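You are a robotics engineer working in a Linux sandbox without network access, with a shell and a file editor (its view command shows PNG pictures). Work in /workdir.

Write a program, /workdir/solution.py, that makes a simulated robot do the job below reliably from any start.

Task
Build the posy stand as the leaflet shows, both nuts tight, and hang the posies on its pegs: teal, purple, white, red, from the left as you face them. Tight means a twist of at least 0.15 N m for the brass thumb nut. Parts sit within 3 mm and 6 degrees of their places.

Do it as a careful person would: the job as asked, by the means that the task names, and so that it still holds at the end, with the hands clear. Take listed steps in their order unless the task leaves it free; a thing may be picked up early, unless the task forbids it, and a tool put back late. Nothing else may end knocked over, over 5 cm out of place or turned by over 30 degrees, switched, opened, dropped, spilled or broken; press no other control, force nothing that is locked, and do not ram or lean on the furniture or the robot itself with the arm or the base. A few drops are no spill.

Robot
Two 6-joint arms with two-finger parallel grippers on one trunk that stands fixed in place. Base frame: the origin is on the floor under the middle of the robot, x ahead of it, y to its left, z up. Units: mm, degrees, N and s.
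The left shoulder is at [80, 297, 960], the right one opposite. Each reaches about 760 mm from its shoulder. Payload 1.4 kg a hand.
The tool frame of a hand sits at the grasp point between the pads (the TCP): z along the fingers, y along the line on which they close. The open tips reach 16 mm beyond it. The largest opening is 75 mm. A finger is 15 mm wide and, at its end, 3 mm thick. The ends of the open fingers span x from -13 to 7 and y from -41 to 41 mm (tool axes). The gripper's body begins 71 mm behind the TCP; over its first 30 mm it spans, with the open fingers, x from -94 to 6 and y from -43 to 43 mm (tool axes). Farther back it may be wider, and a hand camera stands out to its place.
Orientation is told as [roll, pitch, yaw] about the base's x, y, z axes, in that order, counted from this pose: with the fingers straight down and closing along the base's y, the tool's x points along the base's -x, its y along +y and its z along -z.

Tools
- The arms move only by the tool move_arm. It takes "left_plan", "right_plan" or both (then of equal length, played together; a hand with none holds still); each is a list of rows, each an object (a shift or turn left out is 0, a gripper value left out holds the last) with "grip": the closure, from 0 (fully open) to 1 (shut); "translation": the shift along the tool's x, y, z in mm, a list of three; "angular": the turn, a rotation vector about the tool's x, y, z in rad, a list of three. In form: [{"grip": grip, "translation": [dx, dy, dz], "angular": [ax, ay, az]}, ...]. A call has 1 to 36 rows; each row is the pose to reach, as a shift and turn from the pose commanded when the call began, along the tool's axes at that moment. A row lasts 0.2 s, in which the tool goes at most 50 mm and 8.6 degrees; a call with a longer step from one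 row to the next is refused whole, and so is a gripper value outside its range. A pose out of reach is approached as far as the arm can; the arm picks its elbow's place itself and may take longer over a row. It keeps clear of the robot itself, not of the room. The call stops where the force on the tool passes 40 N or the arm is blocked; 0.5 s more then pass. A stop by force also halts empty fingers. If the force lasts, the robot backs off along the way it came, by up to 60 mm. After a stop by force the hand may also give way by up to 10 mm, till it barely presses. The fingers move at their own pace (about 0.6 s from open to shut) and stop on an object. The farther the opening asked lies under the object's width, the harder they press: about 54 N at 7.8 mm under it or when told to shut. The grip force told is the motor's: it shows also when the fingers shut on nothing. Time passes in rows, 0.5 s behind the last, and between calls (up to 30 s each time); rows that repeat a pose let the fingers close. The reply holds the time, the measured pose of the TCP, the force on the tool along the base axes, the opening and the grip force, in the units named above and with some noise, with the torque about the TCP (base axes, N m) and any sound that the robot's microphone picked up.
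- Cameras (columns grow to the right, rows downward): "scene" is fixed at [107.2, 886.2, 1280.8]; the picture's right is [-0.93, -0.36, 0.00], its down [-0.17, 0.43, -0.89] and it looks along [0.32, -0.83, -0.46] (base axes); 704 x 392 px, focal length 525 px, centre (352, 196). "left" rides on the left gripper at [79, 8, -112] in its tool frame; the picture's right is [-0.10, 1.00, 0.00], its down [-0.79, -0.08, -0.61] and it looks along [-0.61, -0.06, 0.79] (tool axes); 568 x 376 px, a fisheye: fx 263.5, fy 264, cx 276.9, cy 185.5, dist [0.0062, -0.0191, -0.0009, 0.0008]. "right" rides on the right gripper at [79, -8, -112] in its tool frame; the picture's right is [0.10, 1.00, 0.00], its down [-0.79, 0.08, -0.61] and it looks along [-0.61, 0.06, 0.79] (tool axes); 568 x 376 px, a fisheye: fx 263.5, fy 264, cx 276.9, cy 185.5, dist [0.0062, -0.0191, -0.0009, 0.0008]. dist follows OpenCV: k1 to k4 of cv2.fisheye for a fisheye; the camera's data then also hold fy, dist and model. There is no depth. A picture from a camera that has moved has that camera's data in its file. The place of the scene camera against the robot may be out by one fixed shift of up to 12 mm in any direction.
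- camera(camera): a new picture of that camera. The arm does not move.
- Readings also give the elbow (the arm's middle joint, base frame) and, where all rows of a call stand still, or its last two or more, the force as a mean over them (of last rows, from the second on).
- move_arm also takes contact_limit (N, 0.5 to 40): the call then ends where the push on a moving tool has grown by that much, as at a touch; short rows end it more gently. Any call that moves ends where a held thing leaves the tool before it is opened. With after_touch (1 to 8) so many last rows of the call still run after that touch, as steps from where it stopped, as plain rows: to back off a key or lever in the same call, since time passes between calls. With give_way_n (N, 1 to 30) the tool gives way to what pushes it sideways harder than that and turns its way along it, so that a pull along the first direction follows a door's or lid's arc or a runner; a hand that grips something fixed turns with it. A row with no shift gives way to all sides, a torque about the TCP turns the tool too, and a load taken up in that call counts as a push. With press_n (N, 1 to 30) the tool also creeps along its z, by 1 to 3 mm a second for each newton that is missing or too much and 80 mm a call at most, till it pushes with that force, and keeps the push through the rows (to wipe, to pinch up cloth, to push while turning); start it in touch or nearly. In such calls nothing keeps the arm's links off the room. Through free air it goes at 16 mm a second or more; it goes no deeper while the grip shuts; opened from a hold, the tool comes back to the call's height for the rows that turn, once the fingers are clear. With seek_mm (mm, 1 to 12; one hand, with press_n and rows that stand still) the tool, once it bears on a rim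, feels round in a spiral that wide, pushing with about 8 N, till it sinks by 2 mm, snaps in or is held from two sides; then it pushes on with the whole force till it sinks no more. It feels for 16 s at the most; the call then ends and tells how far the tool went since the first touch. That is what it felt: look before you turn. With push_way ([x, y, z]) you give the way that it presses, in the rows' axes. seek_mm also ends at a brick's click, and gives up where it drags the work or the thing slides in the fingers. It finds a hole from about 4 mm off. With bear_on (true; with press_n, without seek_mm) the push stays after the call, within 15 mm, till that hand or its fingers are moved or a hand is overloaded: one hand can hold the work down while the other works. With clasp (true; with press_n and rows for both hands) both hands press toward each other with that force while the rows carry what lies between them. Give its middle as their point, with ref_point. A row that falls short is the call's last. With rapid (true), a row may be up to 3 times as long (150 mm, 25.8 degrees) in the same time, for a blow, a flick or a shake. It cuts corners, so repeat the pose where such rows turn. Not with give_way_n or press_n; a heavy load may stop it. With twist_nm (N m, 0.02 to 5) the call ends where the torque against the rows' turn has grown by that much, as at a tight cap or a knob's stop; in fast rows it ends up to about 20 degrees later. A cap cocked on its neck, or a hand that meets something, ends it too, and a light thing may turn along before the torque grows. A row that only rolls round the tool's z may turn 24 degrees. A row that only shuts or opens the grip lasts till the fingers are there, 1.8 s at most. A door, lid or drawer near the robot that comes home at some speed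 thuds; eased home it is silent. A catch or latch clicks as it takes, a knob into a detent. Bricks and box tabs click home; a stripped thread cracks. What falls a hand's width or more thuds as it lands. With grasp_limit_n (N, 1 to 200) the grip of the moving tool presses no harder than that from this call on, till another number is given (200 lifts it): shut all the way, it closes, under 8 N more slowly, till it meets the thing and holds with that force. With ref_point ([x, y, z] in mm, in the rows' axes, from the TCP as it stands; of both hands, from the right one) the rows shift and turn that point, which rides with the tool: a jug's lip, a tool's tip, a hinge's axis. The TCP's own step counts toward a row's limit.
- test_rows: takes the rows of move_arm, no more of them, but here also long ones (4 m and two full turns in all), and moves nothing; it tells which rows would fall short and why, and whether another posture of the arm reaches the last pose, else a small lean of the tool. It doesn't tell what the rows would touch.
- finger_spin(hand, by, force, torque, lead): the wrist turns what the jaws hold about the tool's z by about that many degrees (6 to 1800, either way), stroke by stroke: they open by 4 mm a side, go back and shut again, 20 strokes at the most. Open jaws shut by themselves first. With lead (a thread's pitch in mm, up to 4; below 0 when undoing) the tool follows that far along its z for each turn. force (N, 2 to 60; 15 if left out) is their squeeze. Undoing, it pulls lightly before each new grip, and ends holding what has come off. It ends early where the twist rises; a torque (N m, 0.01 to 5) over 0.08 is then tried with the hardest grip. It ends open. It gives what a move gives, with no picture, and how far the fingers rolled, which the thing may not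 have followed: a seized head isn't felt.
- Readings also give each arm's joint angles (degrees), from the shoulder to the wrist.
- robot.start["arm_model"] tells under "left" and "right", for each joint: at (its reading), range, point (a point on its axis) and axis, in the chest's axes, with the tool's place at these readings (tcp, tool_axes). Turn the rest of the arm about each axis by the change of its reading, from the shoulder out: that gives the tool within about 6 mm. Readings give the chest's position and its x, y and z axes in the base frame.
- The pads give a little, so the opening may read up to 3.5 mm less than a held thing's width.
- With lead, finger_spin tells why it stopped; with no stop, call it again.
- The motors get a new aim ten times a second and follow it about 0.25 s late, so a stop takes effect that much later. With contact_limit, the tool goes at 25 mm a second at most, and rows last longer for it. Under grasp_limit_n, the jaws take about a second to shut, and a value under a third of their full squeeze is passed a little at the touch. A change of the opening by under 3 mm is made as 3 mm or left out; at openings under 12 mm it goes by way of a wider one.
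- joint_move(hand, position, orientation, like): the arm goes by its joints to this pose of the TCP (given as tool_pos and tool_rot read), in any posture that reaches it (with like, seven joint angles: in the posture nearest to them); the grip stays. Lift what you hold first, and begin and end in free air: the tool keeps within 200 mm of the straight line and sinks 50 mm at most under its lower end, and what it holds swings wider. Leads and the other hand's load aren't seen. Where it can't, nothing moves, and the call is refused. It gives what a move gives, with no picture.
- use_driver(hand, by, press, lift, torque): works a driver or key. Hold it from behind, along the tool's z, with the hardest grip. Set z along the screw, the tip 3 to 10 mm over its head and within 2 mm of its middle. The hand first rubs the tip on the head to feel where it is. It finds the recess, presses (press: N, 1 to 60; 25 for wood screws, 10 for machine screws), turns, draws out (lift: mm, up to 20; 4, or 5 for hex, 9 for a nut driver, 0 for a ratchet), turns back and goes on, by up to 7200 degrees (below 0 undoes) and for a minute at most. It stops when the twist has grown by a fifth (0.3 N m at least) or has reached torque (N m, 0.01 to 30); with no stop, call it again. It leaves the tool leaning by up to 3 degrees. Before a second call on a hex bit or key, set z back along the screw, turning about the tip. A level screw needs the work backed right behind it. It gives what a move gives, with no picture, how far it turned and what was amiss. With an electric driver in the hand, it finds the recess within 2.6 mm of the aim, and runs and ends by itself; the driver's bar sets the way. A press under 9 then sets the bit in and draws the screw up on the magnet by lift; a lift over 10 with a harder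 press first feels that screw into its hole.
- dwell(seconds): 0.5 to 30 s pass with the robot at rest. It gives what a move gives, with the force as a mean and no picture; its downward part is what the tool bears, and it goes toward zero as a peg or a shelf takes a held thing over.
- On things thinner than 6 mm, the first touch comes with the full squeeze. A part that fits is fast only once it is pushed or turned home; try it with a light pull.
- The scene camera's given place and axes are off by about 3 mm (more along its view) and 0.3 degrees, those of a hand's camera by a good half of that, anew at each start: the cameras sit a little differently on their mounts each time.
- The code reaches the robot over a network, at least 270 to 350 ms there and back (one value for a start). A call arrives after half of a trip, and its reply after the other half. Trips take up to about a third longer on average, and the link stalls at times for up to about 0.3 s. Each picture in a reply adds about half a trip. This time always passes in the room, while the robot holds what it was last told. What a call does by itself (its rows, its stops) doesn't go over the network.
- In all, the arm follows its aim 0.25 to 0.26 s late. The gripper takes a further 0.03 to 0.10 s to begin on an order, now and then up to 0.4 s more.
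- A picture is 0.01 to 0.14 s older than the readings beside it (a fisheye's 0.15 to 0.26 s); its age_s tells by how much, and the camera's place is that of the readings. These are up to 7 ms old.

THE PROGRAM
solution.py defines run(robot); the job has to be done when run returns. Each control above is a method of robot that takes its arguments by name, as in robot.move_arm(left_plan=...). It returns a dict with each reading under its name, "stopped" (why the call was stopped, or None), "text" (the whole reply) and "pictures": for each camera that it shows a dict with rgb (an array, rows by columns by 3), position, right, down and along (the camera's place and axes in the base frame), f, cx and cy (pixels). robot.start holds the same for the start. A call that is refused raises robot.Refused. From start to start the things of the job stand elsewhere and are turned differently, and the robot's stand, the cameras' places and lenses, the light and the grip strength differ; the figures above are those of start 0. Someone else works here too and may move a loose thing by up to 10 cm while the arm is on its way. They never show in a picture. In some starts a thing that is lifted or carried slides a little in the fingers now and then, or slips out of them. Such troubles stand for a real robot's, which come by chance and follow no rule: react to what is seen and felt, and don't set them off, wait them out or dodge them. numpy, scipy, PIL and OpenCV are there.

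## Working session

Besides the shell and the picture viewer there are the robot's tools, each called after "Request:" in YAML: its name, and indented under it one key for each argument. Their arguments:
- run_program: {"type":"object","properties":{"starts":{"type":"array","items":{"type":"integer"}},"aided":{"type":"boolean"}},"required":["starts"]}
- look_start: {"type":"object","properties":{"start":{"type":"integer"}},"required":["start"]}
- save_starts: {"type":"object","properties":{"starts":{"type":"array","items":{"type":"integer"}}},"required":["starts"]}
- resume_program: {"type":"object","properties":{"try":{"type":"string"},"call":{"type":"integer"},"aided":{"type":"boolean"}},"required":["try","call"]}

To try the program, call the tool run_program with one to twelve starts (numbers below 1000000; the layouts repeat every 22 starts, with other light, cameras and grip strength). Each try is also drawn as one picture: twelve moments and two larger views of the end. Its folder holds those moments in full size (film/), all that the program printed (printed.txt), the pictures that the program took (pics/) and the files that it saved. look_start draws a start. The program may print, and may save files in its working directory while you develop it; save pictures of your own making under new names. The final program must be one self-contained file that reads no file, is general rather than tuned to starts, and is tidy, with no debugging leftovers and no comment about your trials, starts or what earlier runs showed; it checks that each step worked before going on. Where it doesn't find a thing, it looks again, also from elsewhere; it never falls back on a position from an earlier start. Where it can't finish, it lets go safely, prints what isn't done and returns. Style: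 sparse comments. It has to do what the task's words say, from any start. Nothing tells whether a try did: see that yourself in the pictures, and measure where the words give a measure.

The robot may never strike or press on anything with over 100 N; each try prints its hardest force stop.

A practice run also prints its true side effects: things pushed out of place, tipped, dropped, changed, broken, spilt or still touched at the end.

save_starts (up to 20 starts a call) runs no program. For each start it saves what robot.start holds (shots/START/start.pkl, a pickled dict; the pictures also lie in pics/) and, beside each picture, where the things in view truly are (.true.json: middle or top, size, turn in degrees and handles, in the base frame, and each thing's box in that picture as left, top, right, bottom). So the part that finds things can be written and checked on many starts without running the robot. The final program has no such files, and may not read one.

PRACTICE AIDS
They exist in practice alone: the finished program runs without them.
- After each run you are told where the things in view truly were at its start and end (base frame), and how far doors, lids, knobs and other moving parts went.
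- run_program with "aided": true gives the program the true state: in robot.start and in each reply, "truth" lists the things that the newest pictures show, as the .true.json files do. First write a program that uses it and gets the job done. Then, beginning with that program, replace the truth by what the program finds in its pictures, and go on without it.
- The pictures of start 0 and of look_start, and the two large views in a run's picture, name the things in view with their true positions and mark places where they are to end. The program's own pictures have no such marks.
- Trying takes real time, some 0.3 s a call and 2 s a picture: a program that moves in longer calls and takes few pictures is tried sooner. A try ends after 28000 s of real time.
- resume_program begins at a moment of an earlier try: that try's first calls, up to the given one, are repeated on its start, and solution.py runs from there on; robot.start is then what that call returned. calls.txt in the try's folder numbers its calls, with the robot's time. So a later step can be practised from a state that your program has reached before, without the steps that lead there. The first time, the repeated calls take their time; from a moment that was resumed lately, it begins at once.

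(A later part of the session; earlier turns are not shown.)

View /workdir/view/a.png

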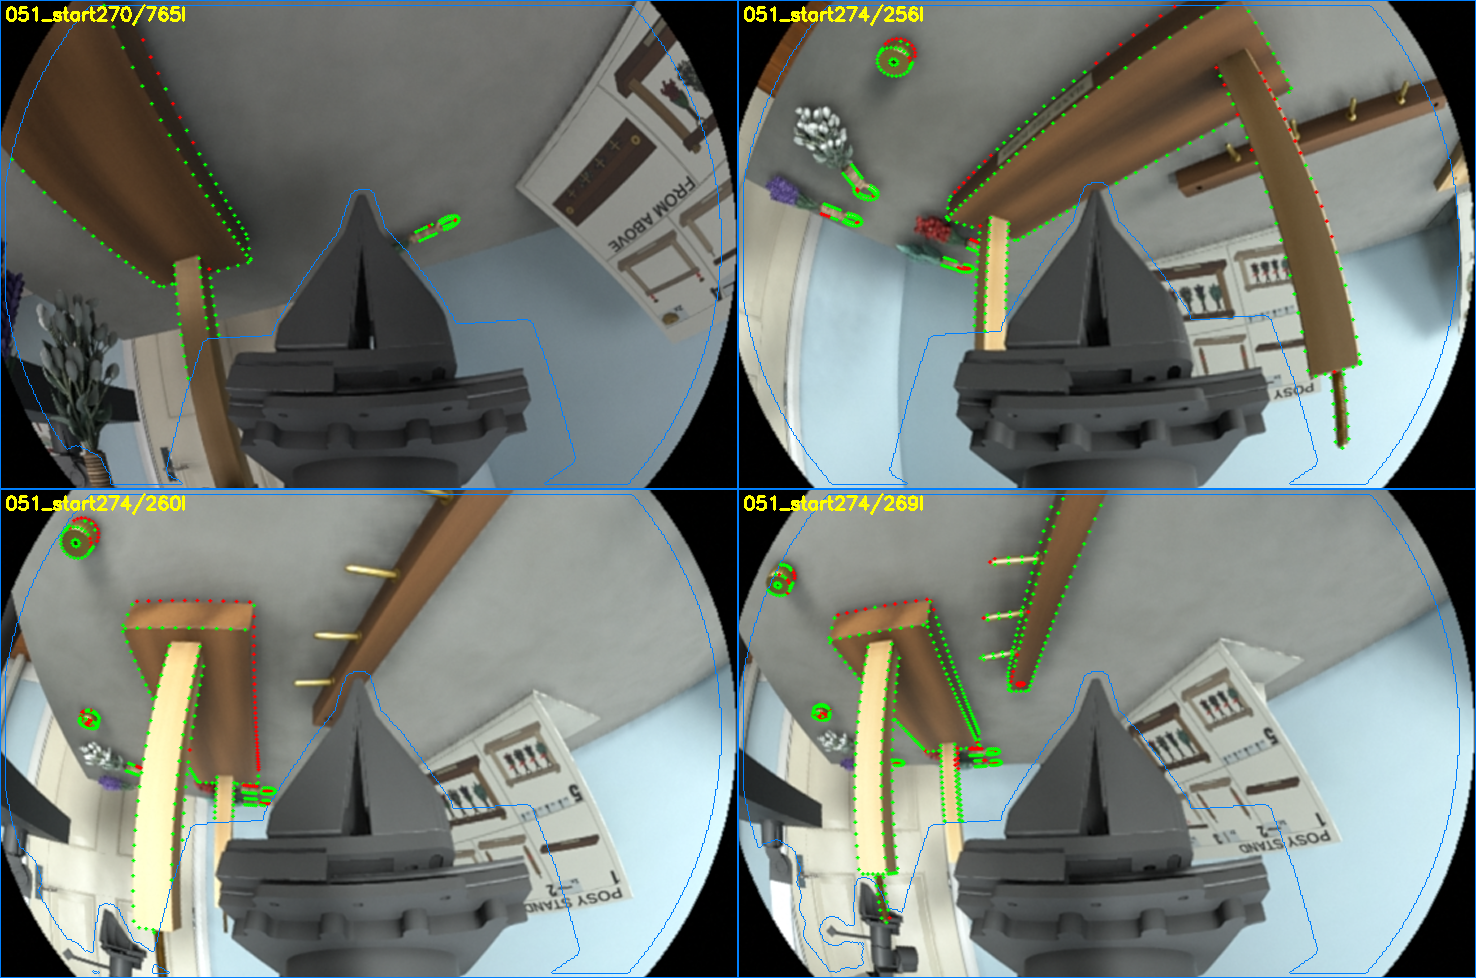

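```bash
cd /workdir/dev && ls && wc -l src/*.py && cat launch.sh && cat build.py
```

```text
__pycache__
a.log
b.log
bA.py
bAc.py
bB.py
bBc.py
bBd.py
bBe.py
ba0.py
ba1.py
ba2.py
bench.py
build.py
c1.py
c2.py
c3.py
c4.py
c5.pkl
c5.py
c6.py
cal_006_start1.pkl
cal_006_start19.pkl
cal_006_start4.pkl
cal_006_start9.pkl
cam.py
dv.py
e1.py
e2.py
edit.py
fake.py
fit0.py
fit1.py
frozen
g1.py
g2.py
g3.py
geo.py
h1.py
h2.py
harness.py
ins.py
kin.py
kin2.py
kin3.py
kin4.py
launch.sh
lay.py
lg.sh
lk.py
looks.py
m1.py
m2.py
m3.py
m4.py
m5.py
m6.py
m7.py
m8.py
p1.py
posy.py
q1.py
q2.py
q3.py
q4.py
r1.py
r2.py
rb.py
rl.py
s1.py
sa.py
sa0.out
sa1.out
sheet.py
src
src_029
src_035
src_036
src_044
src_048
st.py
t1.py
t10.out
t10.py
t11.py
t12.py
t13.py
t2.py
t3.py
t4.py
t5.py
t6.py
t7.py
t8.py
t9.py
tb.py
top.py
tr.py
w1.py
   183 src/a_geometry.py
   172 src/b_shapes.py
   212 src/c_vision.py
   199 src/d_filter.py
   249 src/e_search.py
   260 src/f_motion.py
   382 src/g_handling.py
   501 src/h_job.py
  2158 total
#!/bin/bash
# launch.sh "args of go"
cd /workdir/dev; python3 build.py; mkdir -p frozen; cp posy.py harness.py dv.py frozen/; rm -rf frozen/__pycache__
cat > /workdir/solution.py <<X
import sys; sys.path.insert(0,'/workdir/dev/frozen')
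from harness import *
def run(robot): ${2:-go}(robot$1)
X
import glob,sys
def source(): return ''.join(open(f).read() for f in sorted(glob.glob('/workdir/dev/src/[a-z]_*.py')))
def load():
    import types
    open('/workdir/dev/posy.py','w').write(source())
if __name__=='__main__':
    load()
    if len(sys.argv)>1: open('/workdir/solution.py','w').write(source())
```

View /workdir/start0/pics/000_scene.png

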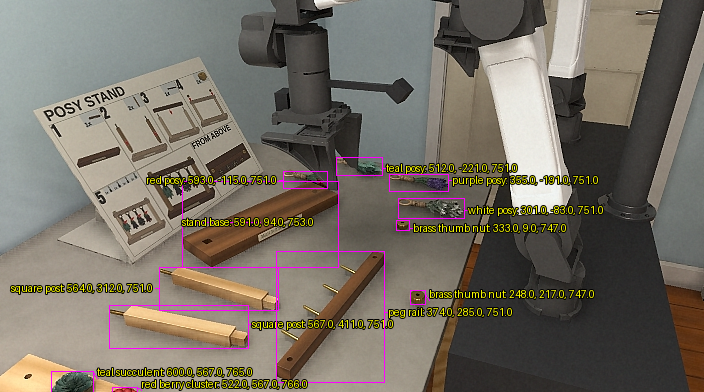

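```bash
cd /workdir/dev && cat src/a_geometry.py src/b_shapes.py
```

```text
"""Builds the posy stand and hangs the posies on it.

Edge models of the parts are fitted to the hand cameras' pictures. One Kalman filter holds the
parts' poses and the arms' calibration, and all moves are planned on that estimate.
Lengths are in mm; poses are 4x4 matrices, singly or in stacks.
"""
from contextlib import contextmanager, suppress
from copy import copy
from functools import lru_cache, partial
from itertools import product
from types import SimpleNamespace

import cv2
import numpy as np
from numpy.linalg import inv, norm
from scipy.spatial.transform import Rotation

X, Y, Z = np.eye(3)
DEG = np.pi / 180
TABLE = 740.0


# Geometry

def unit(v):
    return v / np.maximum(norm(v, axis=-1, keepdims=True), 1e-12)


def pose(R=np.eye(3), p=(0, 0, 0)):
    T = np.tile(np.eye(4), np.broadcast_shapes(np.shape(R)[:-2], np.shape(p)[:-1]) + (1, 1))
    T[..., :3, :3], T[..., :3, 3] = R, p
    return T


def shift(x=0.0, y=0.0, z=0.0):
    return pose(p=np.stack(np.broadcast_arrays(x, y, z), -1))


def spin(axis, degrees):
    K, a = np.cross(np.eye(3), axis), np.asarray(degrees)[..., None, None] * DEG
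    return pose(np.eye(3) + np.sin(a) * K + (1 - np.cos(a)) * (K @ K))


def about(point, axis, degrees):
    return pose(p=point) @ spin(axis, degrees) @ pose(p=-np.asarray(point))


def place(T):
    return T[..., :3, 3]


def carry(T, points):
    origin = place(T)[..., None, :] if np.ndim(points) > 1 else place(T)
    return np.asarray(points, float) @ np.swapaxes(T[..., :3, :3], -1, -2) + origin


def nudge(d):
    d = np.array(d, float)
    return pose(Rotation.from_rotvec(d[..., 3:]).as_matrix(), d[..., :3])


def nudge_of(T):
    return np.concatenate([place(T), Rotation.from_matrix(T[..., :3, :3]).as_rotvec()], -1)


def twists(T):
    """Maps small motions in the frame T to twists about the world's origin."""
    A = np.zeros((6, 6))
    A[:3, :3] = A[3:, 3:] = T[:3, :3]
    A[:3, 3:] = np.cross(place(T), T[:3, :3].T).T
    return A


def blend(A, B, shares):
    return A @ nudge(np.multiply.outer(shares, nudge_of(inv(A) @ B)))


def gap(A, B):
    """Distance and angle in degrees between two poses."""
    d = nudge_of(inv(A) @ B)
    return norm(d[..., :3], axis=-1), norm(d[..., 3:], axis=-1) / DEG


def yaw_of(T):
    return np.arctan2(T[..., 1, 0], T[..., 0, 0]) / DEG


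def wrap(degrees, period=360.0):
    return (degrees + period / 2) % period - period / 2


def hand_pose(p, yaw=0.0, pitch=0.0, roll=0.0):
    return pose(p=p) @ spin(Z, yaw) @ spin(Y, pitch) @ spin(X, roll) @ spin(Y, 180)


def scatter(mm, degrees):
    return np.r_[np.broadcast_to(mm, 3), np.broadcast_to(degrees, 3) * DEG]


def grid(*axes):
    return np.stack(np.meshgrid(*axes, indexing="ij"), -1).reshape(-1, len(axes)).astype(float)


def box(lo, hi):
    return np.array([lo, hi], float)


def corners(bounds):
    return grid(*bounds.T)


def lattice(bounds):
    return grid(*(np.linspace(lo, hi, 2 + int((hi - lo) / 18)) for lo, hi in bounds.T))


def box_distance(points, bounds):
    d = np.maximum(bounds[0] - points, points - bounds[1])
    return norm(np.maximum(d, 0), axis=-1) + np.minimum(d.max(-1), 0)


def crosses(starts, ends, bounds, grow=0.0):
    step = ends - starts
    step = np.where(np.abs(step) < 1e-9, 1e-9, step)
    a, b = (bounds[0] - grow - starts) / step, (bounds[1] + grow - starts) / step
    enter, leave = np.minimum(a, b).max(-1), np.maximum(a, b).min(-1)
    return (enter < leave) & (leave > 0) & (enter < 1)


class Chain:
    """Kinematics of one arm: base yaw, shoulder, elbow, wrist pitch, wrist yaw, roll."""
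    LINKS = np.array([[0, 0, 0], [20, 0, 0], [0, 0, 264], [245, 0, 60], [74, 0, 0], [0, 0, 0]], float)
    AXES = np.array([Z, Y, Y, Y, Z, X])
    TOOL = shift(166.25, 0, -44) @ spin(Y, 90)
    LOW = np.array([-140, -88, -64, -88, -88, -118]) * DEG
    HIGH = np.array([140, 118, 85, 88, 88, 118]) * DEG
    MASSES = ((1, (0, 0, 132), 1.4), (2, (122, 0, 30), 1.0), (3, (37, 0, 0), 0.45),
              (4, (36, 0, 0), 0.4), (6, (-40, 0, -90), 0.7))
    STIFFNESS = np.array([80, 80, 80, 10, 10, 10]) * 1e3

    def __init__(self, root):
        self.root = np.array(root, float)

    def frames(self, q):
        T, out = pose(p=self.root), []
        for i, (link, axis) in enumerate(zip(self.LINKS, self.AXES)):
            T = T @ pose(p=link) @ spin(axis, q[..., i] / DEG)
            out.append(T)
        return np.array(out + [T @ self.TOOL])

    def tool(self, q):
        return self.frames(q)[6]

    def screws(self, frames):
        axes = np.einsum("nij,nj->ni", frames[:6, :3, :3], self.AXES)
        return np.r_[np.cross(place(frames[:6]), axes).T, axes.T]

    def torques(self, frames, point, force):
        return self.screws(frames).T @ np.r_[force, np.cross(point, force)]

    def weights(self, q):
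        """Gravity's torque on each joint in N m."""
        frames = self.frames(q)
        return sum(self.torques(frames, carry(frames[link], p), -9.81e-3 * kg * Z) * (np.arange(6) <= link)
                   for link, p, kg in self.MASSES)

    def solve(self, T, offsets=0.0):
        """Joint angles for a tool pose, and the room to the nearest limit in degrees."""
        w = carry(T, (-44, 0, -166.25)) - self.root
        yaw = np.arctan2(w[..., 1], w[..., 0])
        R = spin(Z, -yaw / DEG) @ T
        dip = np.arctan2(-R[..., 2, 2], R[..., 0, 2])
        bend = np.arcsin(np.clip(R[..., 1, 2], -1, 1))
        s, c = np.sin(dip), np.cos(dip)
        roll = np.arctan2(s * R[..., 0, 1] + c * R[..., 2, 1], -s * R[..., 0, 0] - c * R[..., 2, 0])
        r, h = np.hypot(w[..., 0], w[..., 1]) - 20 - 74 * c, w[..., 2] + 74 * s
        upper, fore, d = 264.0, np.hypot(245, 60), np.hypot(r, h)
        at_shoulder = np.arccos(np.clip((upper ** 2 + d * d - fore ** 2) / (2 * upper * d), -1, 1))
        at_elbow = np.arccos(np.clip((upper ** 2 + fore ** 2 - d * d) / (2 * upper * fore), -1, 1))
        shoulder = np.arctan2(r, h) - at_shoulder
        elbow = np.pi / 2 - at_elbow + np.arctan2(60, 245)
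        q = np.stack([yaw, shoulder, elbow, dip - shoulder - elbow, bend, roll], -1) - offsets
        room = np.minimum(q - self.LOW, self.HIGH - q).min(-1) / DEG
        return q, np.minimum(room, (upper + fore - 4 - d) / 2)


# Shapes

RIM, CREASE, HOLE = range(3)
SPAN, BASE_TOP, RAIL_TOP, NUT_TOP, WAIST = 135.0, 26.0, 22.0, 14.0, 4.0
TENON, SHOULDER, STUD_TIP = 19.5, 194.4, 229.5
PEGS = (-90.0, -30.0, 30.0, 90.0)
PEG_ROOT, PEG_TIP = np.array([0, -11, 11.0]), np.array([0, -44, 17.6])
RING, RING_RADIUS, RING_WIRE = 53.6, 12.3, 1.9
COLOURS = ("teal", "purple", "white", "red")


class Outline:
    """Points on a part's edges as seen from an eye, with their tangent and inward directions."""

    def __init__(self, eye):
        self.eye, self.rows, self.blocks = eye, [], []

    def add(self, points, steps, inward, sort, seen=True):
        columns = [np.broadcast_to(v, points.shape) for v in (points, steps, inward)]
        self.rows.append(np.column_stack(columns + [np.full(len(points), sort)])
                         [np.broadcast_to(seen, len(points))])

    def line(self, p, q, inward, sort, count):
        pad = min(0.25, 3 / norm(q - p))
        self.add(p + np.outer(np.linspace(pad, 1 - pad, count), q - p), (q - p) / count, inward, sort)

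    def block(self, bounds, counts, open_end=None):
        self.blocks.append(bounds)
        for a, i, j in product(range(3), (0, 1), (0, 1)):
            b, c = (a + 1) % 3, (a + 2) % 3
            p = bounds[0].copy()
            p[b], p[c] = bounds[i, b], bounds[j, c]
            q = p.copy()
            q[a] = bounds[1, a]
            faces = np.eye(3)[[b, c]] * [[2 * i - 1], [2 * j - 1]]
            facing = faces @ unit(self.eye - (p + q) / 2)
            if facing.max() > 0 and not 0 < facing.min() < 0.12 and not p[0] == q[0] == open_end:
                self.line(p, q, -faces.sum(0), CREASE if facing.min() > 0 else RIM, counts[a])

    def circle(self, count):
        a = np.arange(count) * 2 * np.pi / count
        out = np.c_[np.cos(a), np.sin(a), 0 * a]
        return out, np.cross(Z, out) * 2 * np.pi / count

    def bore(self, centre, radius, way=1):
        out, steps = self.circle(8)
        self.add(centre + radius * out, radius * steps, -out, HOLE, way * unit(self.eye - centre)[2] > 0.3)

    def drum_end(self, radius, z, way, count, backdrop=None):
        """The circle at the end of an upright drum that faces this way."""
        out, steps = self.circle(count)
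        points, front, facing = radius * out + z * Z, out @ self.eye > radius, way * unit(self.eye - z * Z)[2]
        rim = front != (facing > 0)
        if backdrop is not None:
            rim &= ~crosses(points, 2 * points - self.eye, backdrop)
        self.add(points, radius * steps, -out if facing > 0 else -way * Z, RIM, rim)
        self.add(points, radius * steps, -out, CREASE, front & (0.15 < facing < 0.9))

    def rod(self, p, q, radius, count, tip=True):
        along = unit(q - p)
        side = unit(np.cross(along, self.eye - p))
        for s in (-1, 1):
            self.line(p + s * radius * side, q + s * radius * side, -s * side, RIM, count)
        if tip:
            facing = along @ unit(self.eye - q)
            far = unit(np.cross(side, along)) * -np.sign(facing * (np.cross(side, along) @ (self.eye - q)))
            self.add((q + 0.7 * radius * far)[None], 2 * radius * side, -along, RIM, abs(facing) < 0.8)

    def result(self):
        rows = np.vstack(self.rows)
        for bounds in self.blocks:
            rows = rows[~crosses(rows[:, :3], self.eye, bounds, -0.3)]
        return rows[:, :3], rows[:, 3:6], rows[:, 6:9], rows[:, 9].astype(int)


def draw_base(o):
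    o.block(BASE.solids[0], (30, 10, 3))
    square = 7.3 * np.array([[-1, -1, 0], [1, -1, 0], [1, 1, 0], [-1, 1, 0]])
    for x, i in product((-SPAN, SPAN), range(4)):
        centre, p, q = np.array([x, 0, BASE_TOP]), square[i - 1], square[i]
        if o.eye[2] > BASE_TOP + 0.15 * norm(o.eye - centre):
            o.line(centre + p, centre + q, -p - q, HOLE, 3)


def draw_post(o):
    o.block(POST.solids[0], (22, 5, 5))
    o.block(POST.solids[1], (4, 3, 3), open_end=TENON)
    o.rod(SHOULDER * X, STUD_TIP * X, 3.0, 6)


def draw_rail(o):
    o.block(RAIL.solids[0], (30, 4, 4))
    for x in (-SPAN, SPAN):
        o.bore(np.array([x, 0, RAIL_TOP]), 3.6)
        o.bore(x * X, 3.6, -1)
    for x in PEGS:
        o.rod(PEG_ROOT + x * X, PEG_TIP + x * X, 2.0, 4)


def draw_nut(o):
    """A disc with a collar below it."""
    o.blocks += [box((-x, -y, WAIST), (x, y, NUT_TOP)) for x, y in ((11, 4.5), (8.4, 8.4), (4.5, 11))]
    o.blocks.append(box((-5, -5, 0), (5, 5, WAIST)))
    o.drum_end(11.9, NUT_TOP, 1, 24)
    o.drum_end(11.9, WAIST, -1, 24)
    o.drum_end(7.0, 0, -1, 16, box((-11, -11, WAIST), (11, 11, NUT_TOP)))
    for radius, low, high, count, steep in ((11.9, WAIST, NUT_TOP, 4, 0.93), (7.0, 0, WAIST, 2, 0.3)):
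        if abs(unit(o.eye)[2]) < steep:
            o.rod(low * Z, high * Z, radius, count, tip=False)
    o.bore(NUT_TOP * Z, 2.75)
    o.bore(0 * Z, 2.75, -1)


def draw_posy(o):
    out, steps = o.circle(20)
    points = RING * X + RING_RADIUS * out
    side = unit(np.cross(steps, o.eye - points))
    for s in (-1, 1):
        o.add(points + s * RING_WIRE * side, RING_RADIUS * steps, -s * side, RIM, out[:, 0] > -0.7)
    o.rod(10 * X, 38 * X, 6.0, 7, tip=False)


class Kind:
    """rest is the origin's height when the part lies; extras are the thin bits around its solids.

    The core is a box within its wood, twine or brass, whose hue lies in the given range.
    """

    def __init__(self, name, draw, rest, width, weight, hues, core, solids, extras=()):
        self.name, self.draw, self.rest, self.width, self.weight = name, draw, rest, width, weight
        self.hues, self.core, self.centre = hues, grid(*np.linspace(*core, 4).T), core.mean(0)
        self.middle, self.solids, self.boxes = solids[0].mean(0), solids, solids + list(extras)
        self.cloud = np.vstack([lattice(b) for b in self.boxes])
        self.length = np.ptp(self.cloud[:, 0])


BASE = Kind("base", draw_base, 0, 90, 4.8, (0.5, 0.8), box((-110, -20, 6), (110, 20, 20)),
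            [box((-160, -45, 0), (160, 45, BASE_TOP))])
POST = Kind("post", draw_post, 11, 22, 0.66, (0.2, 0.57), box((30, -5, -5), (184, 5, 5)),
            [box((TENON, -11, -11), (SHOULDER, 11, 11)), box((0, -7, -7), (TENON, 7, 7))],
            [box((SHOULDER, -3, -3), (STUD_TIP, 3, 3))])
RAIL = Kind("rail", draw_rail, 0, 22, 1.0, (0.5, 0.8), box((-120, -5, 6), (120, 5, 16)),
            [box((-152, -11, 0), (152, 11, RAIL_TOP))], [box((x - 2, -44, 9), (x + 2, -11, 20)) for x in PEGS])
NUT = Kind("nut", draw_nut, 0, 23, 0.3, (-1, 0.41), box((-6, -6, 6), (6, 6, 12)),
           [box((-10.5, -10.5, 0), (10.5, 10.5, NUT_TOP))])
POSY = Kind("posy", draw_posy, 11, 12, 0.15, (0.35, 0.65), box((12, -2, -2), (36, 2, 2)),
            [box((-69, -22, -11), (-15, 22, 11)), box((-15, -12, -9), (6, 12, 9))],
            [box((6, -6, -6), (40, 6, 6)), box((40, -14, -2), (68, 14, 2))])

STUD_TOP = BASE_TOP - TENON + STUD_TIP
RAIL_SEAT = shift(z=BASE_TOP - TENON + SHOULDER)
# What rises over the base: the posts, the rail with its pegs, the hanging posies.
FRAME = [box((-148, -13, 0), (-122, 13, STUD_TOP + 4)), box((122, -13, 0), (148, 13, STUD_TOP + 4)),
         box((-152, -45, 195), (152, 11, 225)), box((-115, -40, 80), (115, -15, 225))]

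# A finger's sections: z, its back edge's x, its thickness.
FINGER = np.array([[16, -8, 3], [8, -13, 3.5], [-2, -20, 5], [-12, -27, 7], [-27, -36, 14],
                   [-43, -45, 20], [-55, -53, 24], [-68, -60, 24]])
PALM = grid(np.linspace(-94, 6, 5), np.linspace(-46, 46, 7), (-61, -80, -101))
# Balls round the rest of the arm: frame, centre, radius.
BALLS = np.array([[1, 0, 0, z, 48] for z in (0, 65, 130, 195, 264)]
                 + [[2, x, 0, 60, 44] for x in (50, 100, 150, 200)]
                 + [[3, 0, 0, 0, 50], [3, 30, 0, 20, 44], [3, 70, 0, 0, 42], [3, 70, 0, 35, 44], [3, 66, 0, 68, 48]]
                 + [[6, -44, 0, z, 36] for z in (-120, -150)]
                 + [[6, x, 0, -118, 9] for x in (10, 30, 50)] + [[6, 82, 0, -118, 24]], float)


def finger(side, opening, sections=FINGER):
    return np.array([[x, side * (opening / 2 + y), z] for z, back, thick in sections
                     for x in (6, (6 + back) / 2, back) for y in (0, thick)])
```

```bash
cd /workdir/dev && cat src/c_vision.py src/d_filter.py
```

```text
# Pictures

def sample(image, uv):
    flat = uv.reshape(len(uv), -1, 2).astype(np.float32)
    values = cv2.remap(image, flat, None, cv2.INTER_LINEAR, borderMode=cv2.BORDER_REPLICATE)
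    return values.reshape(uv.shape[:-1] + image.shape[2:])


def ramp(value, low, high):
    return np.clip((value - low) / (high - low), 0, 1)


def warmth(rgb):
    return (rgb[..., 0] - rgb[..., 2]) / (rgb[..., 0] + rgb[..., 2] + 20)


def yellowness(rgb):
    r, g, b = np.moveaxis(rgb, -1, 0)
    return (g - b - np.maximum(r - g, 3 * (g - r))) / (r + b + 20)


def woodiness(rgb):
    """Sunlight warms the table a little, so bright things must be warmer, or yellower, to count as wood or brass."""
    return np.maximum(ramp(warmth(rgb) - 0.06 * ramp(rgb[..., 0], 90, 170), 0.03, 0.12),
                      ramp(yellowness(rgb), 0.025, 0.065)).astype(np.float32)


def balanced(rgb):
    """Makes the table grey, and gives brass that glares its yellow back."""
    tones = cv2.blur(rgb, (5, 5))[::4, ::4].reshape(-1, 3)
    tones = tones[(tones.min(1) > 70) & (tones.max(1) < 240)]
    tints, cast = np.log(tones / tones.mean(1, keepdims=True)), np.zeros(3)
    for radius in (0.2, 0.1, 0.05, 0.04):
        near = norm(tints - cast, axis=1) < radius
        if near.sum() > 50:
            cast = np.median(tints[near], 0)
    glare = ramp(rgb[..., :2].min(-1), 235, 252)
    return (rgb / np.exp(cast) * (1 - glare[..., None] * [0, 0, 0.35])).astype(np.float32)


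class View:
    """One fisheye picture, with the distance at which the robot itself blocks each pixel."""

    def __init__(self, picture):
        self.focal = np.array([picture["f"], picture["fy"]])
        self.centre, self.dist = np.array([picture["cx"], picture["cy"]]), picture["dist"]
        self.rgb = cv2.GaussianBlur(balanced(picture["rgb"].astype(np.float32)), (0, 0), 0.5)
        self.wood, self.burnt = woodiness(self.rgb), np.float32(picture["rgb"][..., 0] > 245)
        self.size = np.array(self.wood.shape[::-1])
        rows, columns = np.indices(self.wood.shape)
        inside = np.hypot(columns - self.centre[0], rows - self.centre[1]) < 1.05 * self.focal[0]
        inside[:4] = inside[-4:] = inside[:, :4] = inside[:, -4:] = False
        self.free = np.where(inside, 1e4, 0).astype(np.float32)

    def project(self, points):
        r = np.maximum(np.hypot(points[..., 0], points[..., 1]), 1e-9)
        angle = np.arctan2(r, points[..., 2])
        bent = angle * np.polyval(np.r_[self.dist[::-1], 1], np.minimum(angle, 1.5) ** 2)
        return points[..., :2] * (bent / r)[..., None] * self.focal + self.centre

    def cover(self, points, margin):
        ahead, mask = points[points[:, 2] > 0], np.zeros(self.free.shape, np.uint8)
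        if len(ahead) > 2:
            hull = cv2.convexHull(np.int32(self.project(ahead).round()))
            cv2.fillConvexPoly(mask, hull, 1)
            cv2.polylines(mask, [hull], True, 1, 2 * margin + 1)
        return mask > 0

    def block(self, points):
        np.minimum(self.free, norm(points, axis=1).min(), out=self.free, where=self.cover(points, 3))

    def without(self, things):
        """A copy in which these things aren't wood any more; on the base, what is paler than it is."""
        view, red = copy(self), self.rgb[..., 0]
        view.wood = self.wood.copy()
        for kind, T in things:
            for mask in (self.cover(carry(T, lattice(b)), 1) for b in kind.boxes):
                if mask.any():
                    view.wood[mask] = ramp(red[mask] / np.median(red[mask] + 1), 1.25, 1.6) if kind is BASE else 0.3
        return view

    def shows(self, points):
        pixel = np.clip(self.project(points).round().astype(int), 0, self.size - 1)
        return norm(points, axis=-1) < self.free[pixel[..., 1], pixel[..., 0]]

    def edges(self, uv, normal, sort, reach):
        """Offset along each inward normal to the likeliest edge of its sort, and that edge's quality."""
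        t, side = np.arange(-reach - 2, reach + 2.01, 0.5), normal[:, None, ::-1] * [-1, 1]
        line = uv[:, None] + t[:, None] * normal[:, None]
        rgb = sum(sample(self.rgb, line + k * side) for k in (-1, 0, 1)) / 3
        light, t = rgb.mean(2), t[4:-4]
        level = light.mean(1, keepdims=True) + 20

        def rise(a, k):
            return a[:, 4 + k:a.shape[1] - 4 + k] - a[:, 4 - k:a.shape[1] - 4 - k]

        tint = rgb[..., 0] - rgb[..., 2]
        step = np.hypot(rise(light, 1), 1.5 * rise(tint, 1)) / level
        warmer = np.maximum(rise(warmth(rgb), 3), 0.5 * rise(tint, 3) / level)
        gate = np.choose(sort[:, None], [0.15 + ramp(warmer, 0, 0.08), 0.6, 0.05 + ramp(-rise(light, 3) / level, 0, 0.15)])
        peak = np.zeros(step.shape, bool)
        peak[:, 1:-1] = (step[:, 1:-1] >= step[:, :-2]) & (step[:, 1:-1] > step[:, 2:])
        quality = ramp(step, 0, 0.08) * gate * peak
        merit = quality * (0.6 + np.minimum(step, 0.3)) * np.exp(-0.5 * (t / (0.8 * reach)) ** 2)
        row, i = np.arange(len(uv)), np.clip(merit.argmax(1), 1, len(t) - 2)
        a, b, c = step[row, i - 1], step[row, i], step[row, i + 1]
        return t[i] + np.clip(0.25 * (a - c) / np.minimum(a - 2 * b + c, -1e-9), -0.5, 0.5), quality[row, i]


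def trace(view, kind, T, others):
    """The visible edge points of a part at the pose T in the camera's frame."""
    outline = Outline(place(inv(T)))
    kind.draw(outline)
    local, steps, inward, sort = outline.result()
    points = carry(T, local)
    seen = view.shows(points)
    for other, U in others:
        back = inv(U)
        start, eye = carry(back, points), place(back)
        for bounds in other.solids:
            seen &= ~crosses(start, eye, bounds, 0.7)
            sort[(sort == RIM) & crosses(start, 5 * start - 4 * eye, bounds, 1.5)] = CREASE
    if seen.sum() < 8:
        return None
    local, points, uv = local[seen], points[seen], view.project(points[seen])
    slope = np.stack([view.project(points + 0.01 * axis) - uv for axis in T[:3, :3].T], 2) / 0.01
    tangent = np.einsum("nij,nj->ni", slope, steps[seen])
    normal = unit(tangent[:, ::-1] * [1, -1])
    normal *= np.where(np.einsum("ni,nij,nj->n", normal, slope, inward[seen]) < 0, -1, 1)[:, None]
    motion = np.concatenate([slope, np.cross(local[:, None], slope)], 2)
    return SimpleNamespace(pose=T, uv=uv, normal=normal, sort=sort[seen], motion=motion, share=seen.mean(), local=local,
                           across=np.einsum("ni,nij->nj", normal, motion),
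                           weight=np.minimum(norm(tangent, axis=1) / 2.5, 1))


def rough_fit(view, edges, roots, rng, count=900):
    """Anneals a swarm drawn from the prior toward the rims of wood and brass. Gives its best member."""
    uv, normal, weight, sort = (np.concatenate([getattr(e, n) for e in edges]) for n in ("uv", "normal", "weight", "sort"))
    motion = np.concatenate([e.motion @ root for e, root in zip(edges, roots)])
    doubt = norm(np.einsum("ni,nij->nj", normal, motion), axis=1)
    chosen = rng.permutation(np.flatnonzero((sort == RIM) & (norm(motion, axis=(1, 2)) > 1.5)))[:260]
    if len(chosen) < 8:
        return np.zeros(motion.shape[2])
    uv, normal, weight = uv[chosen], normal[chosen], weight[chosen] / weight[chosen].sum()
    modes = np.linalg.svd(motion[chosen].reshape(2 * len(uv), -1), full_matrices=False)[2][:8].T
    motion, size = (motion[chosen] @ modes).reshape(2 * len(uv), -1), modes.shape[1]
    best, spread = np.zeros((1, size)), 1.2 * np.eye(size)
    for width in (10, 7, 5, 3.5, 2.5, 1.7, 1.2, 1):
        if width > 1.2 * np.percentile(doubt[chosen], 90):
            continue
        wood = cv2.GaussianBlur(view.wood, (0, 0), 0.7 * width)
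        swarm = best[rng.integers(len(best), size=count)] + rng.standard_normal((count, size)) @ spread.T
        swarm[:len(best)] = best
        at = uv + (swarm @ motion.T).reshape(count, -1, 2)
        merit = (sample(wood, at + width * normal) - sample(wood, at - width * normal)) @ weight
        best = swarm[np.argsort(0.003 * (swarm ** 2).sum(1) - merit)[:25]]
        spread = np.linalg.cholesky(inv(motion.T @ motion / len(uv) / (0.7 * width) ** 2 + 4 * np.eye(size)))
    return modes @ best[0]


def weigh(edge, error, scale):
    """What the edge points tell of a pose, allowing for a common swelling of the rim by blur."""
    A = np.c_[edge.across, edge.sort == RIM]
    w = edge.weight * edge.quality / (1 + (error / scale) ** 2) ** 2 / 0.5 ** 2
    info, pull = (A.T * w) @ A, (A.T * w) @ edge.offset
    swell = info[:6, 6] / (info[6, 6] + 1 / 0.25 ** 2)
    return info[:6, :6] - np.outer(swell, info[6, :6]), pull[:6] - swell * pull[6]


def judge(edge, error):
    """The share of the edges that match: in all, for the least confirmed motion, and on the weakest stretch."""
    hit = (np.abs(error) < 1.2) * ramp(edge.quality, 0.2, 0.5)
    w = edge.weight * np.where(edge.sort == CREASE, 0.3, 1)
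    A = edge.across * scatter(1.5, 1.5)
    every, matched = (A.T * w) @ A + 3 * np.eye(6), (A.T * w * hit) @ A + 3 * np.eye(6)
    stretch = np.int32(edge.local[:, 0] / 30 + 6.5)
    return (hit @ w / w.sum(), np.linalg.eigvals(inv(every) @ matched).real.min(),
            np.min((np.bincount(stretch, w * hit) + 1) / (np.bincount(stretch, w) + 1)))


def fit(view, items, prior, others, rng):
    """Fits the edges of several parts together, each a kind and a pose, under their joint prior."""
    def traces(d):
        posed = [(kind, T @ nudge(step)) for (kind, T), step in zip(items, d)]
        return [trace(view, *item, others + posed[:i] + posed[i + 1:]) for i, item in enumerate(posed)]

    count, root, firmness = len(items), np.linalg.cholesky(prior), inv(prior)
    d, reaches = np.zeros((count, 6)), (3, 2.5, 2, 2)
    edges, roots = traces(d), root.reshape(count, 6, -1)
    doubt = max([np.percentile(norm(e.across @ r, axis=1), 90) for e, r in zip(edges, roots) if e], default=0)
    if doubt > 1.5:
        d = roots @ rough_fit(view, [e for e in edges if e], [r for e, r in zip(edges, roots) if e], rng)
    for reach in (6, 4) * int(doubt > 3) + reaches:
        edges, step = traces(d), np.zeros((count, 6))
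        for e in filter(None, edges):
            e.offset, e.quality = view.edges(e.uv, e.normal, e.sort, reach)
        for scale in (0.6 * reach, 0.45 * reach, 0.35 * reach):
            info, pull = firmness.copy(), -firmness @ d.ravel()
            for i, e in enumerate(edges):
                if e:
                    e.info, e.pull = weigh(e, e.offset - e.across @ step[i], scale)
                    info[6 * i:6 * i + 6, 6 * i:6 * i + 6] += e.info
                    pull[6 * i:6 * i + 6] += e.pull
            step = np.linalg.solve(info, pull).reshape(count, 6)
        d = d + step
    for e, last in zip(edges, step):
        if e:
            e.match, e.firm, e.weakest = judge(e, e.offset - e.across @ last)
            e.good = e.match > (0.6 if e.firm > 0.3 else 0.72)
    return edges


# Estimation

class Filter:
    def __init__(self):
        self.x, self.P = np.zeros(0), np.zeros((0, 0))

    def add(self, deviation, mean=0.0):
        block = slice(len(self.x), len(self.x) + len(deviation))
        self.x, self.P = np.pad(self.x, (0, len(deviation))), np.pad(self.P, (0, len(deviation)))
        self.x[block], self.P[block, block] = mean, np.diag(np.square(deviation))
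        return block

    def loosen(self, block, deviation, keep=1.0):
        self.x[block] *= keep
        self.P[block] *= keep
        self.P[:, block] *= keep
        root = np.diag(deviation) if np.ndim(deviation) == 1 else deviation
        self.P[block, block] += root @ root.T

    def between(self, a, b):
        """b's pose in the frame of a (None: the world), and its slope in b's frame."""
        A, slope_a = a.locate() if a else (np.eye(4), 0)
        B, slope_b = b.locate()
        return inv(A) @ B, twists(inv(B)) @ (slope_b - slope_a)

    def doubt(self, a, bodies):
        """The bodies' poses in the frame of a, and their joint covariance."""
        poses, slopes = zip(*(self.between(a, b) for b in bodies))
        H = np.vstack(slopes)
        return poses, H @ self.P @ H.T + np.diag(np.tile(scatter(0.15, 0.05) ** 2, len(bodies)))

    def learn(self, a, b, T, info, pull):
        start = self.x.copy()
        for _ in range(2):
            now, H = self.between(a, b)
            gain = self.P @ H.T @ inv(np.eye(6) + info @ H @ self.P @ H.T)
            self.x = start + gain @ (pull + info @ (H @ (self.x - start) - nudge_of(inv(T) @ now)))
        self.P -= gain @ info @ H @ self.P
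        self.P = (self.P + self.P.T) / 2


class Body:
    """A pose in the filter, riding on a parent (None: the world)."""

    def __init__(self, state, parent, local, deviation):
        self.state, self.parent, self.local = state, parent, local
        self.block = state.add(deviation)

    def locate(self):
        T, H = self.parent.locate() if self.parent else (np.eye(4), np.zeros((6, len(self.state.x))))
        T = T @ self.offset
        H[:, self.block] += twists(T)
        return T, H

    @property
    def pose(self):
        return (self.parent.pose if self.parent else np.eye(4)) @ self.offset

    @property
    def offset(self):
        return self.local @ nudge(self.state.x[self.block])

    def reset(self, parent, local, deviation):
        self.parent, self.local = parent, local
        self.state.loosen(self.block, deviation, keep=0.0)

    def loosen(self, deviation):
        self.state.loosen(self.block, deviation)

    def rides_on(self, other):
        return self.parent is other or (isinstance(self.parent, Body) and self.parent.rides_on(other))


class Part(Body):
    """A part is known once a look has shown it, and sure once a second look agrees.

    Until then its odds tell for each of the PLACES how likely it is to lie there.
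    One that has gone astray may lie on any side, or on something else.
    """
    PLACES = grid(np.arange(200, 750, 30), np.arange(-390, 460, 30), [TABLE])

    def __init__(self, state, kind, name):
        super().__init__(state, None, np.eye(4), np.ones(6))
        self.kind, self.name, self.known, self.sure, self.astray = kind, name, False, False, False
        self.odds, self.misses, self.searches = np.ones(len(self.PLACES)), 0, 0
        self.seen_from, self.lay_as = None, np.eye(4)

    def near(self, point, radius):
        return np.exp(-0.5 * (norm(self.PLACES[:, :2] - point[:2], axis=1) / radius) ** 2)

    def lose(self):
        if self.sure:
            self.odds = 0.01 + self.near(carry(self.pose, self.kind.centre), 80)
            self.astray, self.misses, self.searches = self.kind is not BASE, 0, 0
        self.lay(self.pose, 40, 30)
        self.known = self.sure = False

    def lay(self, T, mm, degrees):
        """Starts afresh from a place on the table."""
        height, tilt = (0.8, 2.0) if self.kind is POSY else (0.15, 0.1)
        self.reset(None, lying(self.kind, T), scatter((mm, mm, height), (tilt, tilt, degrees)))
        self.known = True

    def take_up(self, T):
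        if self.astray:
            self.reset(None, T, scatter(15, 10))
            self.known = True
        else:
            self.lay(T, 40, 15)


def upset(kind, T):
    return kind in (RAIL, NUT) and T[2, 2] < 0.75


def level(kind, T):
    """Maps motions about the part's centre, along the axes in which T is given, to its own frame."""
    return twists(pose(T[:3, :3].T, kind.centre))


def lying(kind, T):
    return shift(T[0, 3], T[1, 3], TABLE + kind.rest) @ spin(Z, yaw_of(T))


def camera_pose(picture):
    u, _, v = np.linalg.svd(np.array([picture["right"], picture["down"], picture["along"]]).T)
    return pose(u @ v, picture["position"])


class Arm:
    """Where an arm truly is: its readings, corrected by the calibration in the filter."""
    STRAY, BACKLASH = scatter(0.7, 0.13), np.array([0.07, 0.015, 0.015, 0.03, 0.06, 0.06]) * DEG

    def __init__(self, state, name, side, start):
        self.state, self.name, self.side, self.chain = state, name, side, Chain((60, 300 * side, 960))
        self.offsets = state.add(np.array([2, 2, 2, 2.5, 2.5, 2.5]) * DEG, np.array([0, 1.3, 0, 0, 0, 0]) * DEG)
        self.flex = state.add(np.array([1e-3, 0.03, 0.03, 0.25, 0.3, 0.4]) * DEG,
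                              np.array([0, 0.035, 0.01, 0.4, 0.6, 0.3]) * DEG)
        self.stand = state.add(scatter((7, 4, 4), (0.4, 0.7, 0.1)), scatter(0, (0, -1.3, 0)))
        self.stray, self.backlash = state.add(self.STRAY), state.add(self.BACKLASH)
        self.aim = self.reading(start)
        self.q, self.opening, self.held = self.chain.solve(self.aim)[0], start[name + "_gripper_width"], None
        self.bias, self.twist = np.zeros(6), 0.0
        self.camera = Body(state, self, np.eye(4), scatter(1.5, 0.2))

    def reading(self, reply):
        return hand_pose(reply[self.name + "_tool_pos"], *reply[self.name + "_tool_rot"][::-1])

    def follow(self, T, driven):
        q = self.chain.solve(T)[0]
        if driven:
            for block, deviation, keep in ((self.stray, self.STRAY, np.exp(-norm(q - self.q) / 0.6 - 0.015)),
                                           (self.backlash, self.BACKLASH, 0.5)):
                self.state.loosen(block, deviation * np.sqrt(1 - keep ** 2), keep)
        self.q = q

    def frames(self, q, load=None):
        x, root = self.state.x, pose(p=self.chain.root)
        load = self.chain.weights(q.reshape(-1, 6)[-1]) if load is None else load
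        angles = q + x[self.offsets] + x[self.backlash] + x[self.flex] * load
        frames = root @ nudge(x[self.stand]) @ inv(root) @ self.chain.frames(angles)
        frames[6] = frames[6] @ nudge(x[self.stray])
        return frames

    def locate(self):
        load = self.chain.weights(self.q)
        frames, H = self.frames(self.q, load), np.zeros((6, len(self.state.x)))
        H[:, self.offsets] = H[:, self.backlash] = self.chain.screws(frames)
        H[:, self.flex] = H[:, self.offsets] * load
        H[:, self.stand], H[:, self.stray] = twists(pose(p=self.chain.root)), twists(frames[6])
        return frames[6], H

    @property
    def pose(self):
        return self.frames(self.q)[6]

    def joints(self, T):
        """The joint readings at which the tool truly is at T, and the room to the limits."""
        guess = T
        for _ in range(3):
            q = self.chain.solve(guess)[0]
            guess = self.chain.tool(q) @ inv(self.frames(q)[6]) @ T
        q, room = self.chain.solve(guess)
        return q, np.where(norm(place(self.frames(q)[6] - T), axis=-1) < 3, room, -9)

    def room(self, T):
        """A quick guess of that room."""
        x, root = self.state.x, pose(p=self.chain.root)
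        return self.chain.solve(root @ inv(root @ nudge(x[self.stand])) @ T, x[self.offsets])[1]

    def pieces(self):
        """Convex clouds of points that cover the arm."""
        frames = self.frames(self.q)
        hand = [finger(s, self.opening, part) for s in (-1, 1) for part in (FINGER[:4], FINGER[3:])] + [PALM]
        ball = unit(grid(*[(-1, 0, 1)] * 3))
        return ([carry(frames[6], cloud) for cloud in hand],
                [carry(frames[int(b[0])], b[1:4] + b[4] * ball) for b in BALLS])
```

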